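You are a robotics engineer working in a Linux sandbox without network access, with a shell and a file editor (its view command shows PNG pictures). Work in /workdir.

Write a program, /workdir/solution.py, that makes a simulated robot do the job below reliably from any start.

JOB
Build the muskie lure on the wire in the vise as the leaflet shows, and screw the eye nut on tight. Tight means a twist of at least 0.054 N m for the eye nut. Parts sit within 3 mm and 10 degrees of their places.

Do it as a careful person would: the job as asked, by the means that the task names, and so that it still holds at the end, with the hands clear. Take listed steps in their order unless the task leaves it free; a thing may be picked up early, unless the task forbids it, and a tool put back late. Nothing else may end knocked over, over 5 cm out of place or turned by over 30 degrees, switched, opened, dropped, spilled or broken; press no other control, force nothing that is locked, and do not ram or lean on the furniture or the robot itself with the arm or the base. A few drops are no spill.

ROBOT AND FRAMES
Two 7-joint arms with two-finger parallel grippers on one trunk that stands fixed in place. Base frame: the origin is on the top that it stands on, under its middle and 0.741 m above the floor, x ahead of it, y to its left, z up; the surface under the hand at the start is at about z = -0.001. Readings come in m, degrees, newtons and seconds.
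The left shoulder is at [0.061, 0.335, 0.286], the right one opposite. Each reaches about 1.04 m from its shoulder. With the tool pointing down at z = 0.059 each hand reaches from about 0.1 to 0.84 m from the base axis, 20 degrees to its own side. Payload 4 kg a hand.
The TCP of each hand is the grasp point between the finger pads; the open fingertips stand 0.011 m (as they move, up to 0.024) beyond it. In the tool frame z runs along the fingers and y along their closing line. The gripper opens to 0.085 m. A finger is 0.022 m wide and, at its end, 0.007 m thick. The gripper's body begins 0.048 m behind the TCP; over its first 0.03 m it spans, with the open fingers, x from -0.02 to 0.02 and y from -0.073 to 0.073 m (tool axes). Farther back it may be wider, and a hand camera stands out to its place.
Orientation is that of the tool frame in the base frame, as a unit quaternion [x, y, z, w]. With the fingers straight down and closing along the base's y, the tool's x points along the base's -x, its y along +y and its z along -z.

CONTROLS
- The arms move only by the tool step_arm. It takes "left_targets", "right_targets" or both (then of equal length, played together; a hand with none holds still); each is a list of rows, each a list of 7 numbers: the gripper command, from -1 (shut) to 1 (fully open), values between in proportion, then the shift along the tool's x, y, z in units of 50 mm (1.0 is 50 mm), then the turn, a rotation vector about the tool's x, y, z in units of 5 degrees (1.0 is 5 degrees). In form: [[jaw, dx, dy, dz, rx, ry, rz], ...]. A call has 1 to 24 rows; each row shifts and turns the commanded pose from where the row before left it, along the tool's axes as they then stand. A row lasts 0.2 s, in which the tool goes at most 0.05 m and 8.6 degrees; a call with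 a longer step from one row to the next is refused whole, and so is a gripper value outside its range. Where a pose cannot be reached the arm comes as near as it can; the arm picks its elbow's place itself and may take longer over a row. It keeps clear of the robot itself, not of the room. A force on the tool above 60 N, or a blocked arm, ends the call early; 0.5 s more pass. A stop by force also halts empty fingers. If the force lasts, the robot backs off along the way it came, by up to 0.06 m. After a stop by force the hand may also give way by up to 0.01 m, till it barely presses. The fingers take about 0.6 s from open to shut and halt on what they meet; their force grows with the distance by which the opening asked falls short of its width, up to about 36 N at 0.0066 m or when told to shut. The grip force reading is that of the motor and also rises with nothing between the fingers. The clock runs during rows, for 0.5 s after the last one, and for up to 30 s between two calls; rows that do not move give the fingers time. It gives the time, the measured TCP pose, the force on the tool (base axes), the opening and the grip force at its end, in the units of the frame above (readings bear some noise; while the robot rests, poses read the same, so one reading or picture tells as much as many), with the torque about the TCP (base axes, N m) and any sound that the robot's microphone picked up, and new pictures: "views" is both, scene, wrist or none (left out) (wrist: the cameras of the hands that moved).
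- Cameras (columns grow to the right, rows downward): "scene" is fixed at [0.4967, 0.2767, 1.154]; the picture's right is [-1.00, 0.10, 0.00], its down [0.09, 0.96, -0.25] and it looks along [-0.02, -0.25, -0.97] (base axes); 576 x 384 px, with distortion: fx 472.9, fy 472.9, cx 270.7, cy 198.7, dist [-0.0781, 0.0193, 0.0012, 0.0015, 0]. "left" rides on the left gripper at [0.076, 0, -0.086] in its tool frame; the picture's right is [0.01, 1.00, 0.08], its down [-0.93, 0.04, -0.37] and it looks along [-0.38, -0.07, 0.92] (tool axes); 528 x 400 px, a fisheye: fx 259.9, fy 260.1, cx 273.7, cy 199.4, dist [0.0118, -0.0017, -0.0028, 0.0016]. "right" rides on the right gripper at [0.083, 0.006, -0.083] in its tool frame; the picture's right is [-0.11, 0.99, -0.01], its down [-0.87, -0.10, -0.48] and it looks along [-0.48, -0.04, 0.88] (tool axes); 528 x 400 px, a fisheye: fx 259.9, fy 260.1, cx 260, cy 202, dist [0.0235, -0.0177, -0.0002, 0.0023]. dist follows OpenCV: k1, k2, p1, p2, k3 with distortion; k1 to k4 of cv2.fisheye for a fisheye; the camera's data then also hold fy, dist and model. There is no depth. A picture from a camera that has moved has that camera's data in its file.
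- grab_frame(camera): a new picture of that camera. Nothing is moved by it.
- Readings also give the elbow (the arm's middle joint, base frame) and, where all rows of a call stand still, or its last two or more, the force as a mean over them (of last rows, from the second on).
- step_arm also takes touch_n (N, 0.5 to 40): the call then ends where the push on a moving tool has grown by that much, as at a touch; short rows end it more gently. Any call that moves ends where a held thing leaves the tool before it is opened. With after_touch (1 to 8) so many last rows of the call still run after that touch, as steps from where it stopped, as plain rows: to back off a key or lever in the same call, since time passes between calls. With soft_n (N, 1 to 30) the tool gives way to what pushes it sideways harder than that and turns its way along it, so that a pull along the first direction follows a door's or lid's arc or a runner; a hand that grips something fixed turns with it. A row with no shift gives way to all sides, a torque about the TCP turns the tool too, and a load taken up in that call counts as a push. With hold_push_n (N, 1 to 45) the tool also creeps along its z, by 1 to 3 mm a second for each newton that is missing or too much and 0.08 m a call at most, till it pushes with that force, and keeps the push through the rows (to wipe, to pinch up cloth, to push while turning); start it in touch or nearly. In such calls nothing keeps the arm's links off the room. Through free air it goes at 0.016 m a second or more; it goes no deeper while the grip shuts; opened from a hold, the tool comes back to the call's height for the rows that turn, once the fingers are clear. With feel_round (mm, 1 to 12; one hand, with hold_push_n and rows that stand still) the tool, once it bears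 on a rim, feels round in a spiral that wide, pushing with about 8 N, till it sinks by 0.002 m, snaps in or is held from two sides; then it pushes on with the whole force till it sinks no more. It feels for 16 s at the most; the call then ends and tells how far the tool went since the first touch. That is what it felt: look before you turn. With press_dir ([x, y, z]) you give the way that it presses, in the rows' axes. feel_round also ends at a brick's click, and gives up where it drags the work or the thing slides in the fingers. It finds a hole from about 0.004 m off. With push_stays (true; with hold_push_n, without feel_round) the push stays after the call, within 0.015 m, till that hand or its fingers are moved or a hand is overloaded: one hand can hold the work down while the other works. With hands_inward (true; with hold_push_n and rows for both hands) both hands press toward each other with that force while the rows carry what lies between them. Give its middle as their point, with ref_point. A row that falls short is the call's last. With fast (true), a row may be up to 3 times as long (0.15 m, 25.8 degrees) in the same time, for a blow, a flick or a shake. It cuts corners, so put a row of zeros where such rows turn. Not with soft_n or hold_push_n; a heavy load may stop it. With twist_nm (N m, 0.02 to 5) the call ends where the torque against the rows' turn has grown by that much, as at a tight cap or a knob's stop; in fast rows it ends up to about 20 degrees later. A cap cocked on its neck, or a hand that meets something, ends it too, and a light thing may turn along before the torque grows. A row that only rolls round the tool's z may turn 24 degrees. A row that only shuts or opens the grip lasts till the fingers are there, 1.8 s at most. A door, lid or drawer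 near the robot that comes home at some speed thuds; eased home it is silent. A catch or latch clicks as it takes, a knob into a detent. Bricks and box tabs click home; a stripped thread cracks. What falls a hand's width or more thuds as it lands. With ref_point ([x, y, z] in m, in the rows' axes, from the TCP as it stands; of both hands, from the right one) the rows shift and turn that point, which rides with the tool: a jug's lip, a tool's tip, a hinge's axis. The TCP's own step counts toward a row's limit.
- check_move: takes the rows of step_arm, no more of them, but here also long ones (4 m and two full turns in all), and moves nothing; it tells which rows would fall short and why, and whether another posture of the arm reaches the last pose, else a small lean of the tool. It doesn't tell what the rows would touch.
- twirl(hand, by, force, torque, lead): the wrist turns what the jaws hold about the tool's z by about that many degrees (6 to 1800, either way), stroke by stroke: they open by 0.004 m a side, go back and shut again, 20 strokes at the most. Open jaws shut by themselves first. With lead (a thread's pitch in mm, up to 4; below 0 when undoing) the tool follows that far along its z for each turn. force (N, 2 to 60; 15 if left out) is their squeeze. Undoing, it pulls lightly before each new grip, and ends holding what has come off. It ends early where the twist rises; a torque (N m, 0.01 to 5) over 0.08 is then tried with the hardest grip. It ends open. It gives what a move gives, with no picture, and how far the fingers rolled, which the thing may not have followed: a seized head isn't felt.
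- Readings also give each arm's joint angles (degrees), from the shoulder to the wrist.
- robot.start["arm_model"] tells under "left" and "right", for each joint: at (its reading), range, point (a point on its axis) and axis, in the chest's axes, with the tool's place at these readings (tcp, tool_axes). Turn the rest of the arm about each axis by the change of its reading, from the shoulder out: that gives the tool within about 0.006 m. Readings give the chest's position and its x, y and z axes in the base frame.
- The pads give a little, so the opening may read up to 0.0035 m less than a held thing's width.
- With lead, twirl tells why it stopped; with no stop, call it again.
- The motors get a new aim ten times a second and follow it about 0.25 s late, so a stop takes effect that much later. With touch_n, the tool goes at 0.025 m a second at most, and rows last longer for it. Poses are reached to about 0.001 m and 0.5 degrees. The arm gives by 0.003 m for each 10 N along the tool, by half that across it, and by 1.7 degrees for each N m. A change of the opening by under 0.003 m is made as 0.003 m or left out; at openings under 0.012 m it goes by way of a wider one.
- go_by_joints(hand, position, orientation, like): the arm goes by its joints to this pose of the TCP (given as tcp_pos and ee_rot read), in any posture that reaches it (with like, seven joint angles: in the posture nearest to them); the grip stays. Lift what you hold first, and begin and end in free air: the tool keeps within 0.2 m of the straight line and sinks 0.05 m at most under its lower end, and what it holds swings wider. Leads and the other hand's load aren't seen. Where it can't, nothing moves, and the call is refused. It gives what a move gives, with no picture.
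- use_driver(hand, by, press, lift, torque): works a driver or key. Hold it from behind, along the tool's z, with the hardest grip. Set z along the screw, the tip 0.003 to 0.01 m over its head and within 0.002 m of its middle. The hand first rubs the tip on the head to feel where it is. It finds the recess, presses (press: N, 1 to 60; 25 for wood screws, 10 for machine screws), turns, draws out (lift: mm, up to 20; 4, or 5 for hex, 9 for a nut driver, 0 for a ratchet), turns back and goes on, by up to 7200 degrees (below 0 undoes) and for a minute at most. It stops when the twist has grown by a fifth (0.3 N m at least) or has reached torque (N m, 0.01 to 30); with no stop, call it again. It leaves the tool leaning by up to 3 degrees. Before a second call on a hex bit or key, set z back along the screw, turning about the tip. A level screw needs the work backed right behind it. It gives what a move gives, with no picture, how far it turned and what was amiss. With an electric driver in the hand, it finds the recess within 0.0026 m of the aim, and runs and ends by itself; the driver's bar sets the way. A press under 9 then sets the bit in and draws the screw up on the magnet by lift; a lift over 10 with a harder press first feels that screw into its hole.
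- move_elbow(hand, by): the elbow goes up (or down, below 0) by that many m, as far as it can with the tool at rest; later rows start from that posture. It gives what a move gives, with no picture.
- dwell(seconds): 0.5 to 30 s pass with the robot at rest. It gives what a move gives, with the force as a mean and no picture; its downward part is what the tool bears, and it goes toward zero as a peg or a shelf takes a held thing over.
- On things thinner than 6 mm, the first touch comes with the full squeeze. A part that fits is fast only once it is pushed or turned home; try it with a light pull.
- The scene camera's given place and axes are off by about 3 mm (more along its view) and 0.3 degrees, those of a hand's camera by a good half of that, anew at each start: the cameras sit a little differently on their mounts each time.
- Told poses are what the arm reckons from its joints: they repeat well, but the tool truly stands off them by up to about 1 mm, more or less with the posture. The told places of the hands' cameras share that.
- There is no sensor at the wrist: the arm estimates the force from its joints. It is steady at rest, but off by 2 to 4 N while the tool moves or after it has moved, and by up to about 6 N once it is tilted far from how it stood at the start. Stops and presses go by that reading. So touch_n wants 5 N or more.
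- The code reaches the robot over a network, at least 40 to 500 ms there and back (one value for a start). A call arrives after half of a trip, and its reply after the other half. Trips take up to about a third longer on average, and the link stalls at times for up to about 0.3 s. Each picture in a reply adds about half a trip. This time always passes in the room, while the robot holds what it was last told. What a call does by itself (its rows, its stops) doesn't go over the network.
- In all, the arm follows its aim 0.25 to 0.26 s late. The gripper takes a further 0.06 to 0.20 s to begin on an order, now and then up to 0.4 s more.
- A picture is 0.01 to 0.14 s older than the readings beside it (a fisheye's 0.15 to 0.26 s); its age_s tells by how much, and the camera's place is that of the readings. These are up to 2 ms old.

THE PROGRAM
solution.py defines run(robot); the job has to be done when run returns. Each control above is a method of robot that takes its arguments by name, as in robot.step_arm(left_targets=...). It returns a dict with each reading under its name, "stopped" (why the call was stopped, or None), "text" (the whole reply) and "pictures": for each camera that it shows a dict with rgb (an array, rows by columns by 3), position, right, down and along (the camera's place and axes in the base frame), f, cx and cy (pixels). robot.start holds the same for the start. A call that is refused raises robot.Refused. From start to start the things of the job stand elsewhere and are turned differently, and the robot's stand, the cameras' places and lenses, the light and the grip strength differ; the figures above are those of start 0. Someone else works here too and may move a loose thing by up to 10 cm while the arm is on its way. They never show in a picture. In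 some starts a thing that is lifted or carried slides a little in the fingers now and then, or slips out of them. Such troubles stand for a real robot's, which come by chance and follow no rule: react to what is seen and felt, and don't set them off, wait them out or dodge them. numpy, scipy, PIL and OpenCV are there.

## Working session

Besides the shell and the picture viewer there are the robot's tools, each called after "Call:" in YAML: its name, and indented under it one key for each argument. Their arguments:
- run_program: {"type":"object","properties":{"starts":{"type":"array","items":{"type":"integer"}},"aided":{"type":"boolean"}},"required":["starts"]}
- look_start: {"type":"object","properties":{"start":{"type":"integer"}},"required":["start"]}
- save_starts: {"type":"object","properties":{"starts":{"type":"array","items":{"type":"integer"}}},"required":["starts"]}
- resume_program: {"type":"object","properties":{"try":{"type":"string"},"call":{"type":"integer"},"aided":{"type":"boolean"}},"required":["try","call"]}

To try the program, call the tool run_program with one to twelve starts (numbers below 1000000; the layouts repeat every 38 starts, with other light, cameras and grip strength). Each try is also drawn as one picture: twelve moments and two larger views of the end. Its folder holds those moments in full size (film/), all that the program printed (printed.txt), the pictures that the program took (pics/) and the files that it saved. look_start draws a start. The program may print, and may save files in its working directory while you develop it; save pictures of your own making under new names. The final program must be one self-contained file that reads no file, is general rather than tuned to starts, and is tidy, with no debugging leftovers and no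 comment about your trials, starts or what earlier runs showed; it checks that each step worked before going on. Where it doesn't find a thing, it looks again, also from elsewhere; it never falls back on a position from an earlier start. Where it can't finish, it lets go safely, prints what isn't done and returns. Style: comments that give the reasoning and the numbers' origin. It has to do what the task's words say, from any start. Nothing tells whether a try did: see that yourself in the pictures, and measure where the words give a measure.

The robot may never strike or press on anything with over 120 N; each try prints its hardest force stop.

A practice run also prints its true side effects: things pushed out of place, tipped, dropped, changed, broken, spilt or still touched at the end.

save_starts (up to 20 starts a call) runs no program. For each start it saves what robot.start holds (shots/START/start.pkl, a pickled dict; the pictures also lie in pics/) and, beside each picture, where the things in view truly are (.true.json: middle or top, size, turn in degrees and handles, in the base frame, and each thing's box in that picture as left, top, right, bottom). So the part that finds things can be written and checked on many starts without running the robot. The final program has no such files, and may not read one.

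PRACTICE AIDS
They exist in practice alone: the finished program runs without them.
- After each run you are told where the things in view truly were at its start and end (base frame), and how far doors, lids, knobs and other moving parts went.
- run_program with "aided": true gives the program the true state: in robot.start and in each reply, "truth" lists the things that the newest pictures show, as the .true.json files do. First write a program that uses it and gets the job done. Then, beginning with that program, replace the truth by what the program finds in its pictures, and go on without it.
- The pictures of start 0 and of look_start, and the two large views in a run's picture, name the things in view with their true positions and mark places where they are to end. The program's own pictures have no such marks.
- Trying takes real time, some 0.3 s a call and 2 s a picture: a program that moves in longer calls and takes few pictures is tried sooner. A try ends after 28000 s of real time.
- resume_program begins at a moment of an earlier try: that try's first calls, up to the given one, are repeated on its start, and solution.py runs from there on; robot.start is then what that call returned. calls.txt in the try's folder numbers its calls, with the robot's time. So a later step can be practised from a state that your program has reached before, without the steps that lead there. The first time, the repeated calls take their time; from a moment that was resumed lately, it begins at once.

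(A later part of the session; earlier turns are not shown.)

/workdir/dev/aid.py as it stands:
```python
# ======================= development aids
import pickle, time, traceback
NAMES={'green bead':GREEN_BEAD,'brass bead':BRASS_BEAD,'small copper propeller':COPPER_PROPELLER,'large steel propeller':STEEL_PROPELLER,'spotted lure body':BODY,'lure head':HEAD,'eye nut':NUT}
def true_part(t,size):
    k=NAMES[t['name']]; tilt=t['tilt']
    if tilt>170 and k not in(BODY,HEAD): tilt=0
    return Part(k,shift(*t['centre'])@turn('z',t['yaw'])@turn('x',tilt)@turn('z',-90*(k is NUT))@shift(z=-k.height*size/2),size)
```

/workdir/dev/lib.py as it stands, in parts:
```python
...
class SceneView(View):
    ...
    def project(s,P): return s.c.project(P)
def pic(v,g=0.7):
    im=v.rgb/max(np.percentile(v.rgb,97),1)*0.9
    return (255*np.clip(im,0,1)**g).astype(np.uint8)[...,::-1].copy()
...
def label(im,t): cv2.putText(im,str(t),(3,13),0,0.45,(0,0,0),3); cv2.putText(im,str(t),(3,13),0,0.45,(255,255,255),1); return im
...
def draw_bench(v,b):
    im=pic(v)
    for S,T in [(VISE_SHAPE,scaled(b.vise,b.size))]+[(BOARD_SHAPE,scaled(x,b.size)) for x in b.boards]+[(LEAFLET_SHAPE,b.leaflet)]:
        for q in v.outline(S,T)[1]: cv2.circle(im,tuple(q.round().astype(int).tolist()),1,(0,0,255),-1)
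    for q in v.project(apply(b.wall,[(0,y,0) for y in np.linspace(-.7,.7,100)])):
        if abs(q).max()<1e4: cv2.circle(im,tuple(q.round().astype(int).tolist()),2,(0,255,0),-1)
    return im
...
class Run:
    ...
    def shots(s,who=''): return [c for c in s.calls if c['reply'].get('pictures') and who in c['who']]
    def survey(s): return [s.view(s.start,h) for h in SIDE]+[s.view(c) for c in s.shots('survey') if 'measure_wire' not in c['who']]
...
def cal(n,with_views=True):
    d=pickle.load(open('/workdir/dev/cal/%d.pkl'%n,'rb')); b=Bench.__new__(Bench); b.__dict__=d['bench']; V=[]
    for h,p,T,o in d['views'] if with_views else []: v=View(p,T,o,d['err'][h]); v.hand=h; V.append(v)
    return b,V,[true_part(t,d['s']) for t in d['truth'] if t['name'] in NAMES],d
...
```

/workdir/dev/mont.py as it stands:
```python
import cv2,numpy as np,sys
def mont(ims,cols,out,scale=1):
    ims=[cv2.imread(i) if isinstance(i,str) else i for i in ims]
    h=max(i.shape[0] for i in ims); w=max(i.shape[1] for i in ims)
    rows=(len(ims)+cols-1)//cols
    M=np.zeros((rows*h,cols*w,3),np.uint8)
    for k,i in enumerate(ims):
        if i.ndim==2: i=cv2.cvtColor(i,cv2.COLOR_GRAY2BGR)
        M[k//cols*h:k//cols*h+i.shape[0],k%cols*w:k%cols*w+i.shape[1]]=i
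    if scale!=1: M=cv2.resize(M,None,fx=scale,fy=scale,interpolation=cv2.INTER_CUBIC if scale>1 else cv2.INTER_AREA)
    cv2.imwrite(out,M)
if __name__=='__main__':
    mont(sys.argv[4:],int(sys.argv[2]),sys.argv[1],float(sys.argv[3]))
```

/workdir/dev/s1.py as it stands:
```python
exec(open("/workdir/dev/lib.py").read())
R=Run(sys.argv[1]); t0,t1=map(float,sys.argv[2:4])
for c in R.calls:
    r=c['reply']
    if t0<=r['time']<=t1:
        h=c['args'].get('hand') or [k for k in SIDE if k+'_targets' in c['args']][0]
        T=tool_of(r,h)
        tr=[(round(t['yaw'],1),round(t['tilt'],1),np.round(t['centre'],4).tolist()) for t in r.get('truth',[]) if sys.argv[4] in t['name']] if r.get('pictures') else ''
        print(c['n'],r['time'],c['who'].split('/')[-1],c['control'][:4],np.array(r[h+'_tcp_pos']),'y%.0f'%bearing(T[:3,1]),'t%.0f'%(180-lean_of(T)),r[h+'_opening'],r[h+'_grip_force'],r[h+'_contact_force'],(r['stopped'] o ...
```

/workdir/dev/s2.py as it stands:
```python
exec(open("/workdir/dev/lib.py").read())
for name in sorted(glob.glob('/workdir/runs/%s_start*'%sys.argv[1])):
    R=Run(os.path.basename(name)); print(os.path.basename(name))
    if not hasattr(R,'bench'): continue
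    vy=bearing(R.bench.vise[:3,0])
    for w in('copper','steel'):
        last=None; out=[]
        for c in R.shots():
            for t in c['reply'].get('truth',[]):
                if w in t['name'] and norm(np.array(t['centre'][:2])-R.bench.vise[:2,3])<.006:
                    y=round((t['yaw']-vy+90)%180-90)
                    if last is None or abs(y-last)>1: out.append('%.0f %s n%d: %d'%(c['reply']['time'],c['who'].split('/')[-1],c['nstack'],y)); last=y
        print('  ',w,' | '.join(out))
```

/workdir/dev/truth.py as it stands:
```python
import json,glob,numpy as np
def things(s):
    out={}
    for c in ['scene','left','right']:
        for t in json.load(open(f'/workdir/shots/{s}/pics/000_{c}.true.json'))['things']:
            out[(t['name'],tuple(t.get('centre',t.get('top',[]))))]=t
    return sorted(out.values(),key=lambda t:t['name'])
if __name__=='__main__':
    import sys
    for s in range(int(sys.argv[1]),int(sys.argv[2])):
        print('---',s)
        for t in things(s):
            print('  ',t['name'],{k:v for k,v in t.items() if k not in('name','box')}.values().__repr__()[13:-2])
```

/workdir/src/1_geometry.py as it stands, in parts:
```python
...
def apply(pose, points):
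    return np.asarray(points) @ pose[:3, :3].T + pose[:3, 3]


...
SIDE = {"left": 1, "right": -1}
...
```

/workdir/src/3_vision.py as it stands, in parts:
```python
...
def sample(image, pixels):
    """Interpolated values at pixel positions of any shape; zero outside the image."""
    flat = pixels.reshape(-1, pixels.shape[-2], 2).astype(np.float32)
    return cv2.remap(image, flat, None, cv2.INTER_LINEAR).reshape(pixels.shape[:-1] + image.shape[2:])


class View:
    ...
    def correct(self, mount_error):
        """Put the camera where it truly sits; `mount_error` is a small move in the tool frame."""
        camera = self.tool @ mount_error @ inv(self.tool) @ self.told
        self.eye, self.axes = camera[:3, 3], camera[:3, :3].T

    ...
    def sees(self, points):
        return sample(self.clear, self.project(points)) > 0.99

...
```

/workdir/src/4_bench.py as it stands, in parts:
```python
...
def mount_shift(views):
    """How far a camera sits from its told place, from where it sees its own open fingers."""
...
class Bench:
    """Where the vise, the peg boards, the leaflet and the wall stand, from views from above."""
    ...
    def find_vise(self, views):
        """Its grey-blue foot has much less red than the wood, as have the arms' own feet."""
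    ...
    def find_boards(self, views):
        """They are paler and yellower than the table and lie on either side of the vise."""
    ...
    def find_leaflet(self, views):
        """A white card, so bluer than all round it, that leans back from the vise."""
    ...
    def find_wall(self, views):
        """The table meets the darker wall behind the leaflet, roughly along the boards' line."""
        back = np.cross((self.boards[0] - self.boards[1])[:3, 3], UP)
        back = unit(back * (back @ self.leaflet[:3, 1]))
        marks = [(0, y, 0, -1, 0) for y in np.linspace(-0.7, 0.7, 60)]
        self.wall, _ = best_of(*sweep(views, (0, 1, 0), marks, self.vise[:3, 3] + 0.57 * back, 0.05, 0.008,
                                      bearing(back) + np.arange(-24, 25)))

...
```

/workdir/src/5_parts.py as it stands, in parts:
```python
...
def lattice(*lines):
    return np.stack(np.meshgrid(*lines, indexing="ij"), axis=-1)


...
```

```bash
cd /workdir && for s in 80 89 77 81 83; do echo == $s; cat runs/025_start$s/printed.txt | cut -c1-150 | uniq | head -42; done
```

```text
== 80
survey 110 size 0.940 table -0.0047 vise [ 0.2907 -0.181 ] 167.2 []
156 red h l -12  c3
   laid, lean 0
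At 216 s: the copper propeller is not where it was seen.
305 green r 60  c4
384 coppe l 12 (2, 11, 11) c6
At 397 s: the jaws are shut without the copper propeller.
  replan copper propeller
522 coppe r -25 (2, 11, 11) c6
   laid, lean 0
  replan copper propeller
600 coppe l 44  c6
  624 hover {'stopped': 'stopped (left hand): the held thing left the tool; the commanded pose is now the measured one', '
At 624 s: the left arm was stopped: stopped (left hand): the held thing left the tool; the commanded pose is now the measured one.
707 coppe r -44  c6
   askew -0.7
777 brass l 44  c6
852 spott r -12  c3
914 brass l 25  c3
964 red h l 25  c2
1013 steel l 12  c3
   probe [0. 0.] True sunk -2.0
   askew -3.8
1092 eye n l 60  c4
   probe [0. 0.] True sunk 2.8
1574 rolled 2526 [181, 110, 'S', 2, 'S']
   inspect [np.float64(0.65), np.float64(0.78), np.float64(0.47), np.float64(0.62), np.float64(0.0), np.float64(0.61), np.float64(0.49), np.float64(0.
   askew -0.5
   askew -0.7
The lure is built and its eye nut is tight.
== 89
survey 102 size 0.928 table -0.0057 vise [ 0.3704 -0.0527] 0.2 []
144 green r 53  c3
225 coppe l -35 (2, 11, 11) c10
At 238 s: the jaws are shut without the copper propeller.
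  replan copper propeller
367 coppe l 35 (2, 11, 11) c10
At 380 s: the jaws are shut without the copper propeller.
473 coppe l -25 (2, 11, 11) c8
At 490 s: the left arm finds no free way.
At 504 s: the left arm finds no free way.
At 519 s: the left arm finds no free way.
At 532 s: the left arm finds no free way.
At 546 s: the left arm finds no free way.
At 562 s: the left arm finds no free way.
Not done: 8 attempts at one step have failed. Parts not on the wire: copper propeller, brass bead, spotted body, brass bead, red head, steel propeller
The arms stay where they are: the left arm finds no free way.
== 77
survey 105 size 1.011 table -0.0099 vise [0.257  0.1623] 99.6 []
149 eye n r -12 (1, 11, 3) c6
   laid, lean 103
225 green l 53  c6
300 coppe r 44  c8
   askew 0.3
372 brass r 53  c6
426 spott r 44  c4
491 brass r 25  c3
546 red h r 35  c3
   probe [0. 0.] True sunk 2.1
   probe [0.0022 0.    ] True sunk -0.1
   probe [-0.0022  0.    ] True sunk 1.2
At 633 s: the steel propeller is not where it was seen.
720 steel r 0  c4
   askew -0.2
772 eye n r 35  c4
   probe [0. 0.] True sunk 0.7
   probe [0.0022 0.    ] True sunk 3.4
  862 tighten {'stopped': 'the grip shut on nothing'}
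1221 rolled 2064 [180, 110, 'S', 1, 'S']
   inspect [np.float64(0.57), np.float64(0.66), np.float64(0.45), np.float64(0.63), np.float64(0.17), np.float64(0.7), np.float64(0.61), np.float64(0.
   askew -0.5
   askew -1.7
The lure is built and its eye nut is tight.
== 81
survey 96 size 1.074 table -0.0020 vise [0.38   0.0367] 31.6 []
147 red h l -12 (1, 11, 3) c5
   laid, lean 0
194 green l -44  c6
253 coppe l 44  c7
   askew 6.6
   askew 3.0
352 brass r 53  c3
417 spott l 0  c3
475 brass r 35  c3
At 513 s: the brass bead does not show in its place on the wire.
605 red h r 12  c1
664 steel l 0  c3
   askew -0.3
729 eye n r 25  c9
   probe [0. 0.] True sunk 2.6
  1058 tighten {'stopped': 'the grip shut on nothing'}
1106 rolled 1769 ['S', 1, 'S', 0, 'S']
   inspect [np.float64(0.65), np.float64(0.76), np.float64(0.45), np.float64(0.71), np.float64(0.51), np.float64(0.77), np.float64(0.67), np.float64(0
   askew 3.5
   askew -1.0
The lure is built and its eye nut is tight.
== 83
survey 97 size 1.042 table -0.0072 vise [ 0.2441 -0.0188] 100.7 []
146 green r 53  c7
217 coppe r 0  c0
   laid, lean 0
296 coppe r 44  c7
   askew 5.8
351 brass r 35  c5
  387 thread {'stopped': "stopped in row 3 (right hand): the force on the tool changed by as much as was asked; the command
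  388 thread {'heard': 'thud'}
405 spott r 44  c3
479 brass l 25  c2
548 red h r 0  c3
613 steel l 12  c6
   askew -1.2
669 eye n l 25  c9
   probe [0. 0.] True sunk 2.9
1059 rolled 2044 [180, 2, 'S', 2, 'S']
   inspect [np.float64(0.59), np.float64(0.73), np.float64(0.39), np.float64(0.69), np.float64(0.28), np.float64(0.69), np.float64(0.6), np.float64(0.
   askew 9.5
At 1066 s: the copper propeller does not stand along the vise.
   inspect [np.float64(0.6), np.float64(0.73), np.float64(0.42), np.float64(0.68), np.float64(0.3), np.float64(0.68), np.float64(0.58), np.float64(0.7
   askew 9.2
At 1072 s: the copper propeller does not stand along the vise.
   inspect [np.float64(0.58), np.float64(0.76), np.float64(0.44), np.float64(0.7), np.float64(0.3), np.float64(0.68), np.float64(0.63), np.float64(0.7
   askew 8.8
At 1078 s: the copper propeller does not stand along the vise.
   inspect [np.float64(0.59), np.float64(0.77), np.float64(0.43), np.float64(0.7), np.float64(0.24), np.float64(0.68), np.float64(0.61), np.float64(0.
   askew 8.8
At 1084 s: the copper propeller does not stand along the vise.
   inspect [np.float64(0.61), np.float64(0.76), np.float64(0.4), np.float64(0.7), np.float64(0.29), np.float64(0.67), np.float64(0.62), np.float64(0.7
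   askew 8.8
At 1091 s: the copper propeller does not stand along the vise.
   inspect [np.float64(0.63), np.float64(0.76), np.float64(0.42), np.float64(0.71), np.float64(0.31), np.float64(0.66), np.float64(0.66), np.float64(0
   askew 8.6
At 1097 s: the copper propeller does not stand along the vise.
   inspect [np.float64(0.62), np.float64(0.76), np.float64(0.45), np.float64(0.71), np.float64(0.25), np.float64(0.66), np.float64(0.67), np.float64(0
   askew 8.7
At 1104 s: the copper propeller does not stand along the vise.
   inspect [np.float64(0.64), np.float64(0.75), np.float64(0.41), np.float64(0.72), np.float64(0.28), np.float64(0.67), np.float64(0.63), np.float64(0
   askew 8.8
At 1110 s: the copper propeller does not stand along the vise.
Not done: 8 attempts at one step have failed. Parts not on the wire: none.
```

```bash
cd /workdir/dev && python s1.py 025_start80 382 398 copper | cut -c1-190;  python s1.py 025_start80 520 560 copper | cut -c1-190; echo;  python s1.py 025_start89 223 239 copper | cut -c1-190; python s1.py 025_start89 470 510 copper | cut -c1-190
```

```text
160 382.5 approach step [ 0.4009 -0.1529  0.0595] y-134 t12 0.0195 0.0 [-0.9, 1.4, -0.7]  
161 383.7 approach step [ 0.4012 -0.1524  0.06  ] y-134 t12 0.0195 0.0 [-0.8, 1.1, -0.4]  [(135.0, 0, [0.398, -0.15, 0.002])]
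162 385.0 pick step [ 0.4043 -0.1555  0.0426] y-134 t12 0.0195 0.2 [-1.3, 0.7, 1.5]  
163 386.8 pick step [ 0.4067 -0.1584  0.0258] y-134 t12 0.0195 0.0 [-0.1, -0.8, 0.4]  
164 387.8 pick step [ 0.4068 -0.1583  0.0246] y-134 t12 0.0195 0.0 [-1.2, -0.6, 0.7]  
165 388.8 pick step [ 0.4067 -0.1582  0.0236] y-134 t12 0.0195 0.0 [-0.9, -0.6, 1.0]  
166 389.7 pick step [ 0.4065 -0.1581  0.0224] y-134 t12 0.0195 0.0 [-1.2, -0.5, 0.6]  
167 390.7 pick step [ 0.4065 -0.1581  0.0212] y-134 t12 0.0195 0.1 [-0.5, -0.8, 0.2]  
168 391.8 pick step [ 0.4068 -0.1586  0.0212] y-134 t12 0.0195 0.1 [-0.1, 0.2, 0.6]  
169 392.8 pick step [ 0.4067 -0.1586  0.0212] y-134 t12 0.02 0.6 [-1.4, 1.7, 4.4]  
170 393.7 pick step [ 0.4067 -0.1586  0.0212] y-134 t12 0.0195 0.4 [0.0, 0.1, -0.4]  
171 394.9 pick step [ 0.4067 -0.1585  0.0212] y-134 t12 0.0195 0.2 [-0.4, 0.2, -0.8]  [(135.0, 0, [0.398, -0.15, 0.002])]
172 396.6 pick step [ 0.4067 -0.1591  0.0225] y-134 t12 0.0016 18.8 [-2.3, -0.6, 1.2]  
173 397.8 free_hands step [ 0.4067 -0.1591  0.0225] y-134 t12 0.0016 19.0 [-2.1, -0.6, 1.3]  
218 521.3 approach step [ 0.3861 -0.1433  0.0576] y36 t25 0.0195 0.0 [0.7, -0.6, 0.1]  
219 522.5 approach step [ 0.386  -0.1432  0.0578] y36 t25 0.0195 0.0 [0.6, -0.2, 0.5]  [(134.0, 99, [0.392, -0.152, 0.003])]
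220 523.8 pick step [ 0.3926 -0.1506  0.042 ] y36 t25 0.0192 0.0 [-2.4, -0.1, -0.7]  
221 525.6 pick step [ 0.3965 -0.1571  0.0256] y36 t25 0.0192 0.0 [-0.2, -2.2, -1.4]  
222 526.6 pick step [ 0.3961 -0.1569  0.0246] y36 t25 0.0192 0.1 [2.0, -1.1, -1.6]  
223 527.5 pick step [ 0.3962 -0.1572  0.0234] y36 t25 0.0192 0.1 [0.9, -1.0, -0.5]  
224 528.5 pick step [ 0.3963 -0.1569  0.0225] y36 t25 0.0195 0.1 [0.6, -1.3, -1.4]  
225 529.5 pick step [ 0.3963 -0.1569  0.0225] y36 t25 0.0195 0.5 [0.7, -1.3, 1.1]  
226 530.5 pick step [ 0.3964 -0.1568  0.0224] y36 t25 0.0195 0.8 [0.0, -1.6, 5.7]  
227 531.5 pick step [ 0.3963 -0.1569  0.0225] y36 t25 0.0195 0.0 [0.7, -1.6, -1.1]  
228 532.6 pick step [ 0.3963 -0.1569  0.0225] y36 t25 0.0195 0.2 [0.7, -1.7, -1.1]  [(134.0, 99, [0.392, -0.152, 0.003])]
229 534.4 pick step [ 0.3963 -0.1568  0.0226] y36 t25 0.0117 25.7 [0.8, -1.8, -1.6]  
230 535.7 pick step [ 0.3963 -0.1569  0.0326] y36 t25 0.0117 24.9 [-1.0, -3.4, -3.6]  
231 537.7 pick step [ 0.3965 -0.157   0.1369] y36 t25 0.0117 25.9 [-1.6, -0.7, -2.0]  
232 544.9 set_down go_b [ 0.5368 -0.1241  0.1669] y86 t35 0.0117 25.8 [0.7, -2.7, -2.5]  
233 547.5 set_down step [ 0.5431 -0.0941  0.179 ] y138 t37 0.0117 25.9 [0.4, -4.5, -0.7]  
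234 550.5 set_down go_b [ 0.4352 -0.1367  0.1536] y-167 t27 0.0117 25.7 [-1.9, -2.7, -0.6]  
235 553.2 set_down go_b [ 0.2712 -0.2756  0.1537] y-120 t26 0.0117 25.5 [-0.1, -3.0, -2.3]  
236 555.4 set_down step [ 0.2707 -0.2737  0.0296] y-120 t25 0.0112 25.5 [0.8, -2.5, -0.6]  
237 556.4 set_down step [ 0.2713 -0.2743  0.0288] y-120 t25 0.0112 26.1 [-0.5, -3.0, -0.4]  
238 557.4 set_down step [ 0.2712 -0.2743  0.0279] y-120 t25 0.0112 25.8 [-0.9, -2.2, 0.4]  
239 558.3 set_down step [ 0.2715 -0.2741  0.0265] y-120 t25 0.0112 26.0 [-0.3, -0.4, -0.8]  
240 559.3 set_down step [ 0.2717 -0.2746  0.025 ] y-120 t25 0.0112 26.0 [0.2, 0.8, -0.7]  

95 223.6 approach step [ 0.1093 -0.0829  0.0524] y-155 t35 0.0356 0.0 [1.9, 0.3, 1.1]  
96 224.8 approach step [ 0.1092 -0.0831  0.0527] y-155 t35 0.0356 0.1 [1.7, 0.0, 1.0]  [(-95.0, 0, [0.091, -0.046, -0.001])]
97 226.0 pick step [ 0.1039 -0.0725  0.0386] y-155 t35 0.0356 0.1 [2.9, -0.9, 0.9]  
98 227.7 pick step [ 0.0993 -0.0629  0.0228] y-155 t35 0.0356 0.1 [2.3, -1.0, 0.3]  
99 228.6 pick step [ 0.0996 -0.0632  0.022 ] y-155 t35 0.0356 0.1 [2.6, -1.2, 0.7]  
100 229.5 pick step [ 0.0996 -0.0631  0.0209] y-155 t35 0.0356 0.0 [2.5, -1.1, 0.4]  
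101 230.4 pick step [ 0.0995 -0.0633  0.0199] y-155 t35 0.0356 0.1 [1.9, -1.6, 0.8]  
102 231.3 pick step [ 0.0998 -0.0633  0.0188] y-155 t35 0.0356 0.1 [1.7, -1.0, 0.4]  
103 232.3 pick step [ 0.0998 -0.0633  0.0188] y-155 t35 0.0356 0.0 [1.7, -0.3, 2.8]  
104 233.3 pick step [ 0.0999 -0.0633  0.0187] y-155 t35 0.0356 0.2 [1.7, 0.1, 5.0]  
105 234.2 pick step [ 0.0998 -0.0633  0.0188] y-155 t35 0.0356 0.0 [1.4, -1.0, 1.0]  
106 235.3 pick step [ 0.0998 -0.0633  0.0188] y-155 t35 0.0356 0.3 [1.4, -0.9, 0.7]  [(-95.0, 0, [0.091, -0.046, -0.001])]
107 236.7 pick step [ 0.0996 -0.0634  0.0204] y-155 t35 0.0356 0.1 [2.5, -0.8, -0.4]  
108 238.2 pick step [ 0.0992 -0.0645  0.022 ] y-155 t35 0.0016 32.7 [1.4, -1.1, 2.1]  
195 470.5 approach step [ 0.1073 -0.0688  0.1399] y-137 t25 0.0268 0.0 [0.1, 0.1, -1.6]  [(-60.0, 99, [0.083, -0.044, 0.0])]
196 472.2 approach step [ 0.1068 -0.0676  0.0569] y-137 t25 0.0268 0.0 [1.9, 0.0, 0.6]  
197 473.3 approach step [ 0.1068 -0.0677  0.0573] y-137 t25 0.0268 0.2 [2.1, 0.1, 0.6]  [(-60.0, 99, [0.083, -0.044, 0.0])]
198 474.6 pick step [ 0.0999 -0.0601  0.0414] y-135 t25 0.0268 0.1 [3.0, 0.2, -0.8]  
199 476.4 pick step [ 0.0954 -0.0552  0.0244] y-135 t25 0.0268 0.1 [2.7, -0.2, 0.7]  
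200 477.3 pick step [ 0.0956 -0.0552  0.0235] y-135 t25 0.0268 0.0 [1.4, -0.8, 0.4]  
201 478.3 pick step [ 0.0955 -0.0556  0.0221] y-135 t25 0.0268 0.0 [1.4, -0.7, 0.7]  
202 479.2 pick step [ 0.0954 -0.0555  0.021 ] y-135 t25 0.0268 0.1 [0.5, -0.5, 0.4]  
203 480.1 pick step [ 0.0953 -0.0554  0.02  ] y-135 t25 0.0268 0.1 [1.4, -0.4, 1.0]  
204 481.0 pick step [ 0.0954 -0.0557  0.0198] y-135 t25 0.0268 0.1 [1.0, -0.3, 3.7]  
205 481.9 pick step [ 0.0954 -0.0557  0.0197] y-135 t25 0.0272 0.7 [0.8, 0.4, 6.6]  
206 482.9 pick step [ 0.0954 -0.0557  0.0198] y-135 t25 0.0268 0.1 [1.1, 0.0, 2.2]  
207 483.9 pick step [ 0.0954 -0.0557  0.0198] y-135 t25 0.0268 0.2 [1.0, 0.1, 1.8]  [(-60.0, 99, [0.083, -0.044, 0.0])]
208 485.4 pick step [ 0.0943 -0.0553  0.0202] y-135 t25 0.0268 0.1 [1.4, -0.1, 0.4]  
209 486.9 pick step [ 0.0943 -0.0552  0.0203] y-135 t25 0.0115 39.3 [1.8, 0.2, 0.5]  
210 488.2 pick step [ 0.0943 -0.0552  0.03  ] y-135 t25 0.0115 39.6 [0.9, -0.8, -1.8]  
211 490.3 pick step [ 0.0942 -0.0553  0.1362] y-135 t25 0.0115 40.1 [1.1, 0.1, -1.3]  
212 504.2 free_hands step [ 0.0942 -0.0553  0.136 ] y-135 t25 0.0115 40.0 [1.2, -0.1, -1.3]  
```

```bash
cd /workdir/dev
cat > s4.py <<'E'
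exec(open("/workdir/dev/lib.py").read())
R=Run('025_start86'); R.err={h:np.eye(4) for h in SIDE}
V=R.survey(); print(len(V))
for n in (8,14):
    W=V[:n]
    for h in SIDE:
        vs=[v for v in W if v.hand==h]
        for v in vs: v.correct(np.eye(4))
        e=mount_shift(vs); print(h,e[:3,3])
        for v in vs: v.correct(e)
    b=Bench.__new__(Bench); print(b.find_vise(W),b.find_boards(W),b.find_leaflet(W)); b.find_wall(W); print(b.vise[:3,3],b.size)
print(cal(10,False)[0].vise[:3,3])
cv2.imwrite('/workdir/view/a.png',np.vstack([np.hstack([draw_bench(v,b) for v in V[k:k+3]]) for k in (0,3)]))
E
python s4.py
```

```text
14
left [0.0007 0.0005 0.0022]
right [ 0.0005  0.     -0.0047]
0.6569516560728885 0.16634964557399212 0.826140729748077
[ 0.3881 -0.2126 -0.0082] 1.0346100687753288
left [0.0007 0.0005 0.002 ]
right [ 0.0005  0.     -0.0047]
0.654917575437136 0.17442458980090664 0.7922582618768382
[ 0.389  -0.2128 -0.0073] 1.03336106891976
[ 0.3886 -0.2123 -0.0083]
```

View /workdir/view/a.png

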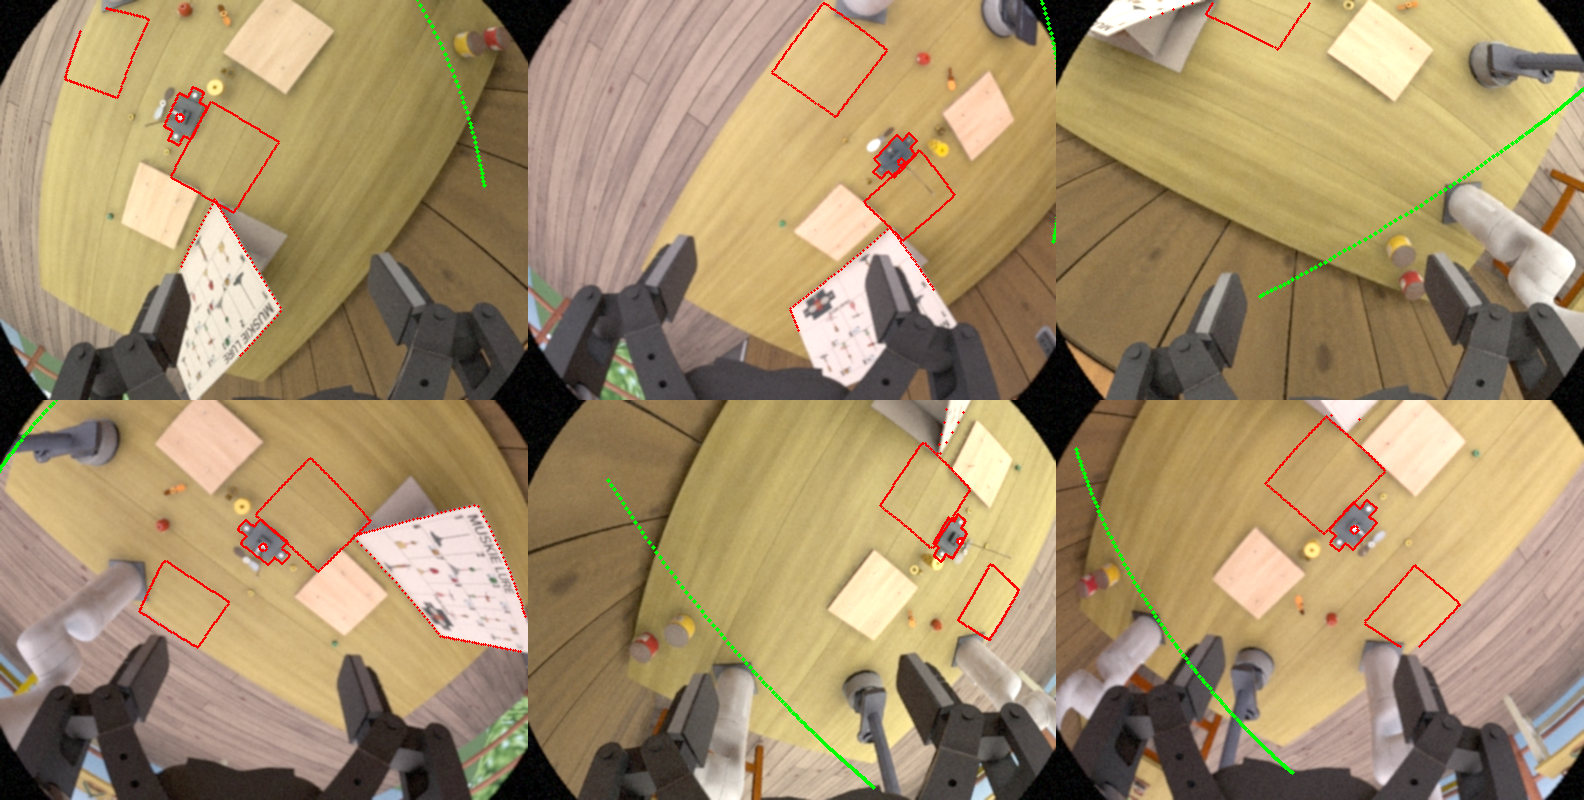

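```bash
cd /workdir/dev && cat > s5.py <<'E'
exec(open("/workdir/dev/lib.py").read())
from collections import defaultdict
N=defaultdict(list)
for n in range(38):
    b,_,_,d=cal(n,False)
    for t in d['truth']:
        if t['name'] not in NAMES:
            c=t.get('centre') or t.get('top')
            N[t['name']].append((n,np.round(apply(inv(b.middle),c)[:2],2).tolist(),np.round(t['size'],3).tolist()))
for k,v in N.items(): print(k,len(v),v[:3])
R=Run('025_start86')
print({t['name']:(t.get('centre'),t['size']) for c in R.shots() for t in c['reply']['truth'] if t['name'] not in NAMES})
ims=[]
for n in range(38):
    b,V,_,d=cal(n)
    cells=lattice(np.arange(0.75,-0.55,-0.006),np.arange(0.95,-0.95,-0.006),[0]); P=apply(b.middle,cells[:,:,0]); tot=0;w=1e-6
    for v in V[:8]:
        k=v.sees(P)/norm(P-v.eye,axis=-1)**8; tot=tot+k[...,None]*sample(pic(v).astype(np.float32),v.project(P)); w=w+k
    ims.append(label((tot/w[...,None]).astype(np.uint8),n))
ims+=[ims[0]*0]*4
cv2.imwrite('/workdir/view/a.png',np.vstack([np.hstack(ims[k:k+6]) for k in range(0,42,6)]))
E
python s5.py
```

```text
Traceback (most recent call last):
  File "/workdir/dev/s5.py", line 9, in <module>
    N[t['name']].append((n,np.round(apply(inv(b.middle),c)[:2],2).tolist(),np.round(t['size'],3).tolist()))
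                                                                                    ~^^^^^^^^
KeyError: 'size'
```

View /workdir/view/a.png

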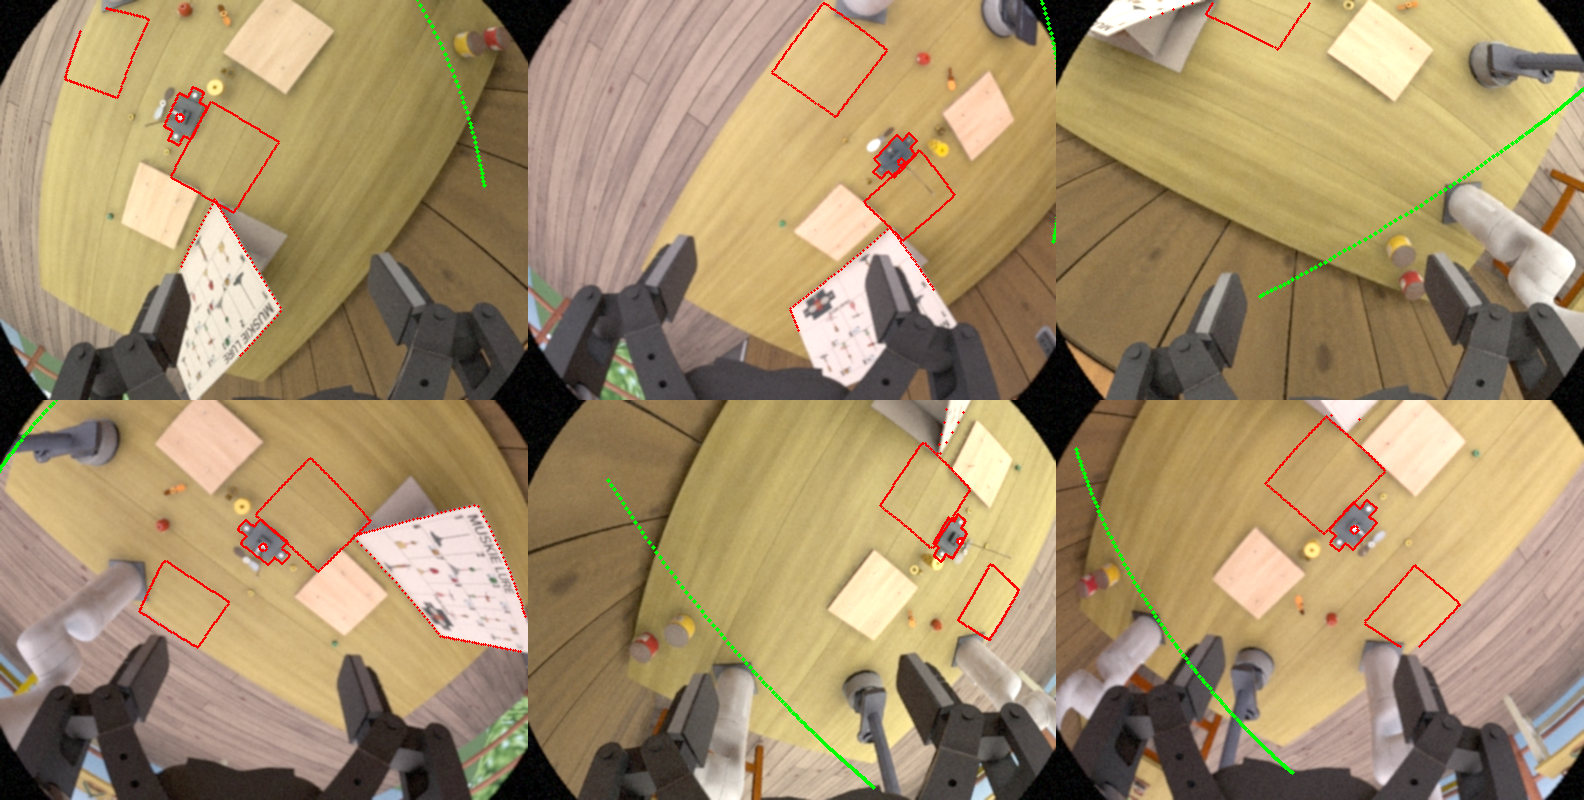

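```bash
cd /workdir/dev && sed -i "s/np.round(t\['size'\],3)/np.round(t.get('size',0),3)/; s/,t\['size'\]) for c/,t.get('size')) for c/" s5.py && python s5.py | cut -c1-400
```

```text
peg board 38 [(0, [-0.0, 0.21], [0.175, 0.155, 0.023]), (1, [0.03, 0.21], [0.172, 0.152, 0.022]), (2, [0.0, 0.23], [0.177, 0.157, 0.023])]
lure leaflet 38 [(0, [0.24, -0.2], [0.424, 0.194, 0.268]), (1, [0.3, -0.32], [0.44, 0.202, 0.278]), (2, [0.3, -0.22], [0.422, 0.194, 0.267])]
end porch window 5 [(4, [0.67, -0.3], 0), (5, [0.64, -0.37], 0), (13, [0.67, -0.32], 0)]
yellow enamel can 4 [(8, [0.45, 0.48], [0.057, 0.057, 0.053]), (24, [0.43, 0.5], [0.057, 0.057, 0.055]), (33, [0.41, 0.49], [0.056, 0.056, 0.053])]
{'lure leaflet': ([0.788, -0.216, 0.118], [0.399, 0.183, 0.252]), 'peg board': ([0.575, -0.312, 0.012], [0.165, 0.146, 0.041])}
```

View /workdir/view/a.png

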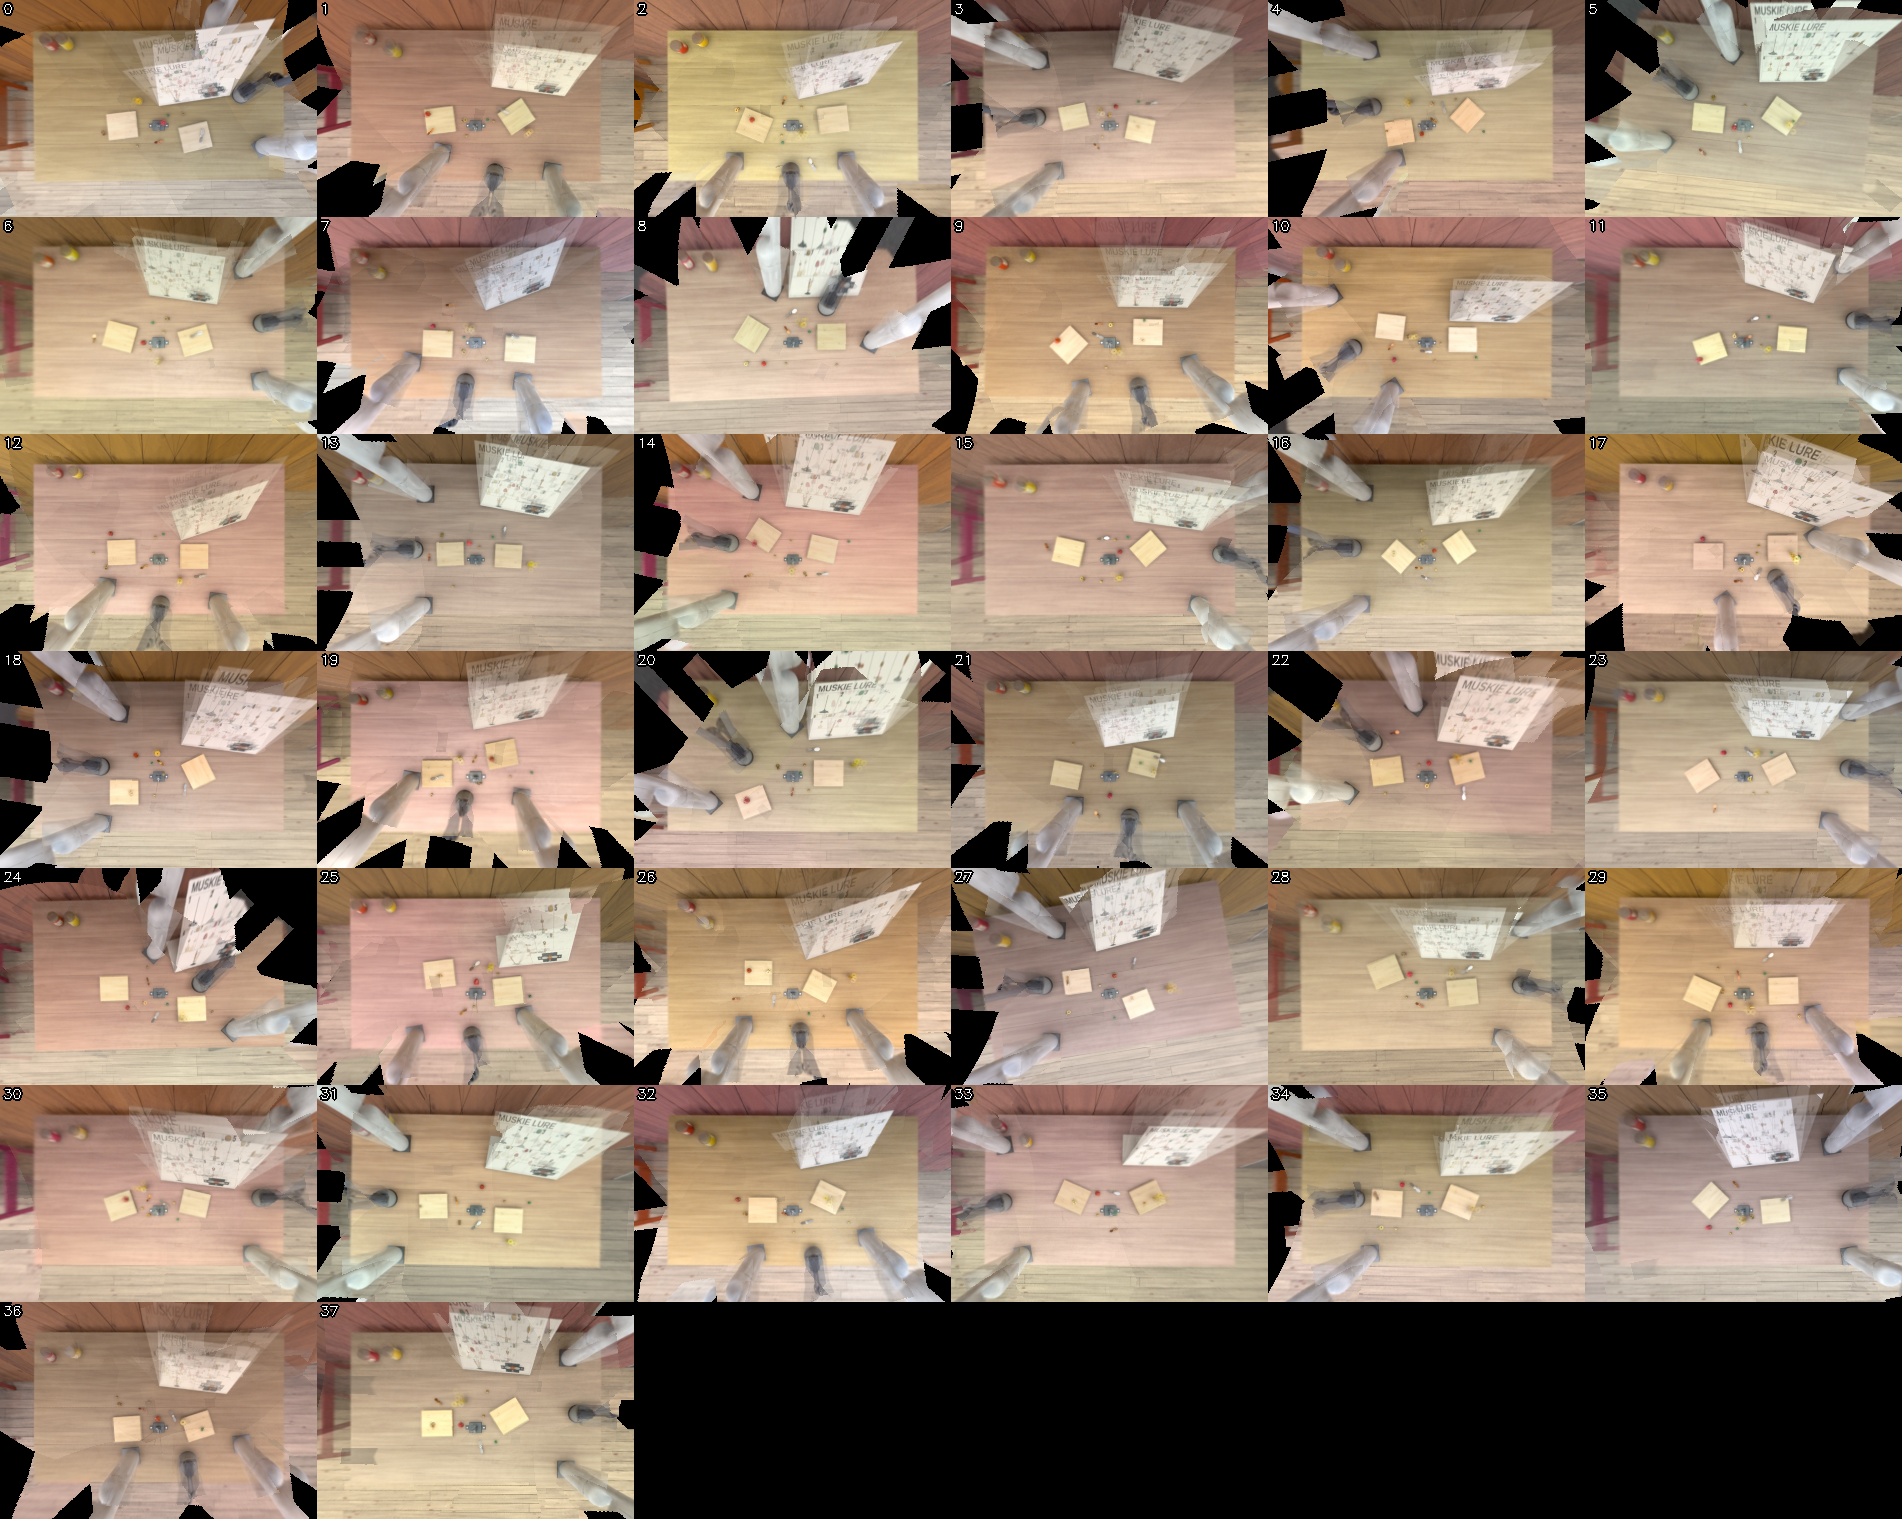

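Call:
save_starts:
  starts: [100,101,102,103,104,105,106,107,108,109,110,111,112,113,114,115,116,117,118,119]

```text
shots/100: start.pkl, pics/000_scene.true.json, pics/000_right.true.json, pics/000_left.true.json
shots/101: start.pkl, pics/000_scene.true.json, pics/000_right.true.json, pics/000_left.true.json
shots/102: start.pkl, pics/000_scene.true.json, pics/000_right.true.json, pics/000_left.true.json
shots/103: start.pkl, pics/000_scene.true.json, pics/000_right.true.json, pics/000_left.true.json
shots/104: start.pkl, pics/000_scene.true.json, pics/000_right.true.json, pics/000_left.true.json
shots/105: start.pkl, pics/000_scene.true.json, pics/000_right.true.json, pics/000_left.true.json
shots/106: start.pkl, pics/000_scene.true.json, pics/000_right.true.json, pics/000_left.true.json
shots/107: start.pkl, pics/000_scene.true.json, pics/000_right.true.json, pics/000_left.true.json
shots/108: start.pkl, pics/000_scene.true.json, pics/000_right.true.json, pics/000_left.true.json
shots/109: start.pkl, pics/000_scene.true.json, pics/000_right.true.json, pics/000_left.true.json
shots/110: start.pkl, pics/000_scene.true.json, pics/000_right.true.json, pics/000_left.true.json
shots/111: start.pkl, pics/000_scene.true.json, pics/000_right.true.json, pics/000_left.true.json
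shots/112: start.pkl, pics/000_scene.true.json, pics/000_right.true.json, pics/000_left.true.json
shots/113: start.pkl, pics/000_scene.true.json, pics/000_right.true.json, pics/000_left.true.json
shots/114: start.pkl, pics/000_scene.true.json, pics/000_right.true.json, pics/000_left.true.json
shots/115: start.pkl, pics/000_scene.true.json, pics/000_right.true.json, pics/000_left.true.json
shots/116: start.pkl, pics/000_scene.true.json, pics/000_right.true.json, pics/000_left.true.json
shots/117: start.pkl, pics/000_scene.true.json, pics/000_right.true.json, pics/000_left.true.json
shots/118: start.pkl, pics/000_scene.true.json, pics/000_right.true.json, pics/000_left.true.json
shots/119: start.pkl, pics/000_scene.true.json, pics/000_right.true.json, pics/000_left.true.json
```

Call:
save_starts:
  starts: [120,121,122,123,124,125,126,127,128,129,130,131,132,133,134,135,136,137,138,139]

```text
shots/120: start.pkl, pics/000_scene.true.json, pics/000_right.true.json, pics/000_left.true.json
shots/121: start.pkl, pics/000_scene.true.json, pics/000_right.true.json, pics/000_left.true.json
shots/122: start.pkl, pics/000_scene.true.json, pics/000_right.true.json, pics/000_left.true.json
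shots/123: start.pkl, pics/000_scene.true.json, pics/000_right.true.json, pics/000_left.true.json
shots/124: start.pkl, pics/000_scene.true.json, pics/000_right.true.json, pics/000_left.true.json
shots/125: start.pkl, pics/000_scene.true.json, pics/000_right.true.json, pics/000_left.true.json
shots/126: start.pkl, pics/000_scene.true.json, pics/000_right.true.json, pics/000_left.true.json
shots/127: start.pkl, pics/000_scene.true.json, pics/000_right.true.json, pics/000_left.true.json
shots/128: start.pkl, pics/000_scene.true.json, pics/000_right.true.json, pics/000_left.true.json
shots/129: start.pkl, pics/000_scene.true.json, pics/000_right.true.json, pics/000_left.true.json
shots/130: start.pkl, pics/000_scene.true.json, pics/000_right.true.json, pics/000_left.true.json
shots/131: start.pkl, pics/000_scene.true.json, pics/000_right.true.json, pics/000_left.true.json
shots/132: start.pkl, pics/000_scene.true.json, pics/000_right.true.json, pics/000_left.true.json
shots/133: start.pkl, pics/000_scene.true.json, pics/000_right.true.json, pics/000_left.true.json
shots/134: start.pkl, pics/000_scene.true.json, pics/000_right.true.json, pics/000_left.true.json
shots/135: start.pkl, pics/000_scene.true.json, pics/000_right.true.json, pics/000_left.true.json
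shots/136: start.pkl, pics/000_scene.true.json, pics/000_right.true.json, pics/000_left.true.json
shots/137: start.pkl, pics/000_scene.true.json, pics/000_right.true.json, pics/000_left.true.json
shots/138: start.pkl, pics/000_scene.true.json, pics/000_right.true.json, pics/000_left.true.json
shots/139: start.pkl, pics/000_scene.true.json, pics/000_right.true.json, pics/000_left.true.json
```

Call:
save_starts:
  starts: [140,141,142,143,144,145,146,147,148,149,150,151,152,153,154,155,156,157,158,159]

```text
shots/140: start.pkl, pics/000_scene.true.json, pics/000_right.true.json, pics/000_left.true.json
shots/141: start.pkl, pics/000_scene.true.json, pics/000_right.true.json, pics/000_left.true.json
shots/142: start.pkl, pics/000_scene.true.json, pics/000_right.true.json, pics/000_left.true.json
shots/143: start.pkl, pics/000_scene.true.json, pics/000_right.true.json, pics/000_left.true.json
shots/144: start.pkl, pics/000_scene.true.json, pics/000_right.true.json, pics/000_left.true.json
shots/145: start.pkl, pics/000_scene.true.json, pics/000_right.true.json, pics/000_left.true.json
shots/146: start.pkl, pics/000_scene.true.json, pics/000_right.true.json, pics/000_left.true.json
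shots/147: start.pkl, pics/000_scene.true.json, pics/000_right.true.json, pics/000_left.true.json
shots/148: start.pkl, pics/000_scene.true.json, pics/000_right.true.json, pics/000_left.true.json
shots/149: start.pkl, pics/000_scene.true.json, pics/000_right.true.json, pics/000_left.true.json
shots/150: start.pkl, pics/000_scene.true.json, pics/000_right.true.json, pics/000_left.true.json
shots/151: start.pkl, pics/000_scene.true.json, pics/000_right.true.json, pics/000_left.true.json
shots/152: start.pkl, pics/000_scene.true.json, pics/000_right.true.json, pics/000_left.true.json
shots/153: start.pkl, pics/000_scene.true.json, pics/000_right.true.json, pics/000_left.true.json
shots/154: start.pkl, pics/000_scene.true.json, pics/000_right.true.json, pics/000_left.true.json
shots/155: start.pkl, pics/000_scene.true.json, pics/000_right.true.json, pics/000_left.true.json
shots/156: start.pkl, pics/000_scene.true.json, pics/000_right.true.json, pics/000_left.true.json
shots/157: start.pkl, pics/000_scene.true.json, pics/000_right.true.json, pics/000_left.true.json
shots/158: start.pkl, pics/000_scene.true.json, pics/000_right.true.json, pics/000_left.true.json
shots/159: start.pkl, pics/000_scene.true.json, pics/000_right.true.json, pics/000_left.true.json
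```

Call:
save_starts:
  starts: [160,161,162,163,164,165,166,167,168,169,170,171,172,173,174,175,176,177,178,179]

```text
shots/160: start.pkl, pics/000_scene.true.json, pics/000_right.true.json, pics/000_left.true.json
shots/161: start.pkl, pics/000_scene.true.json, pics/000_right.true.json, pics/000_left.true.json
shots/162: start.pkl, pics/000_scene.true.json, pics/000_right.true.json, pics/000_left.true.json
shots/163: start.pkl, pics/000_scene.true.json, pics/000_right.true.json, pics/000_left.true.json
shots/164: start.pkl, pics/000_scene.true.json, pics/000_right.true.json, pics/000_left.true.json
shots/165: start.pkl, pics/000_scene.true.json, pics/000_right.true.json, pics/000_left.true.json
shots/166: start.pkl, pics/000_scene.true.json, pics/000_right.true.json, pics/000_left.true.json
shots/167: start.pkl, pics/000_scene.true.json, pics/000_right.true.json, pics/000_left.true.json
shots/168: start.pkl, pics/000_scene.true.json, pics/000_right.true.json, pics/000_left.true.json
shots/169: start.pkl, pics/000_scene.true.json, pics/000_right.true.json, pics/000_left.true.json
shots/170: start.pkl, pics/000_scene.true.json, pics/000_right.true.json, pics/000_left.true.json
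shots/171: start.pkl, pics/000_scene.true.json, pics/000_right.true.json, pics/000_left.true.json
shots/172: start.pkl, pics/000_scene.true.json, pics/000_right.true.json, pics/000_left.true.json
shots/173: start.pkl, pics/000_scene.true.json, pics/000_right.true.json, pics/000_left.true.json
shots/174: start.pkl, pics/000_scene.true.json, pics/000_right.true.json, pics/000_left.true.json
shots/175: start.pkl, pics/000_scene.true.json, pics/000_right.true.json, pics/000_left.true.json
shots/176: start.pkl, pics/000_scene.true.json, pics/000_right.true.json, pics/000_left.true.json
shots/177: start.pkl, pics/000_scene.true.json, pics/000_right.true.json, pics/000_left.true.json
shots/178: start.pkl, pics/000_scene.true.json, pics/000_right.true.json, pics/000_left.true.json
shots/179: start.pkl, pics/000_scene.true.json, pics/000_right.true.json, pics/000_left.true.json
```

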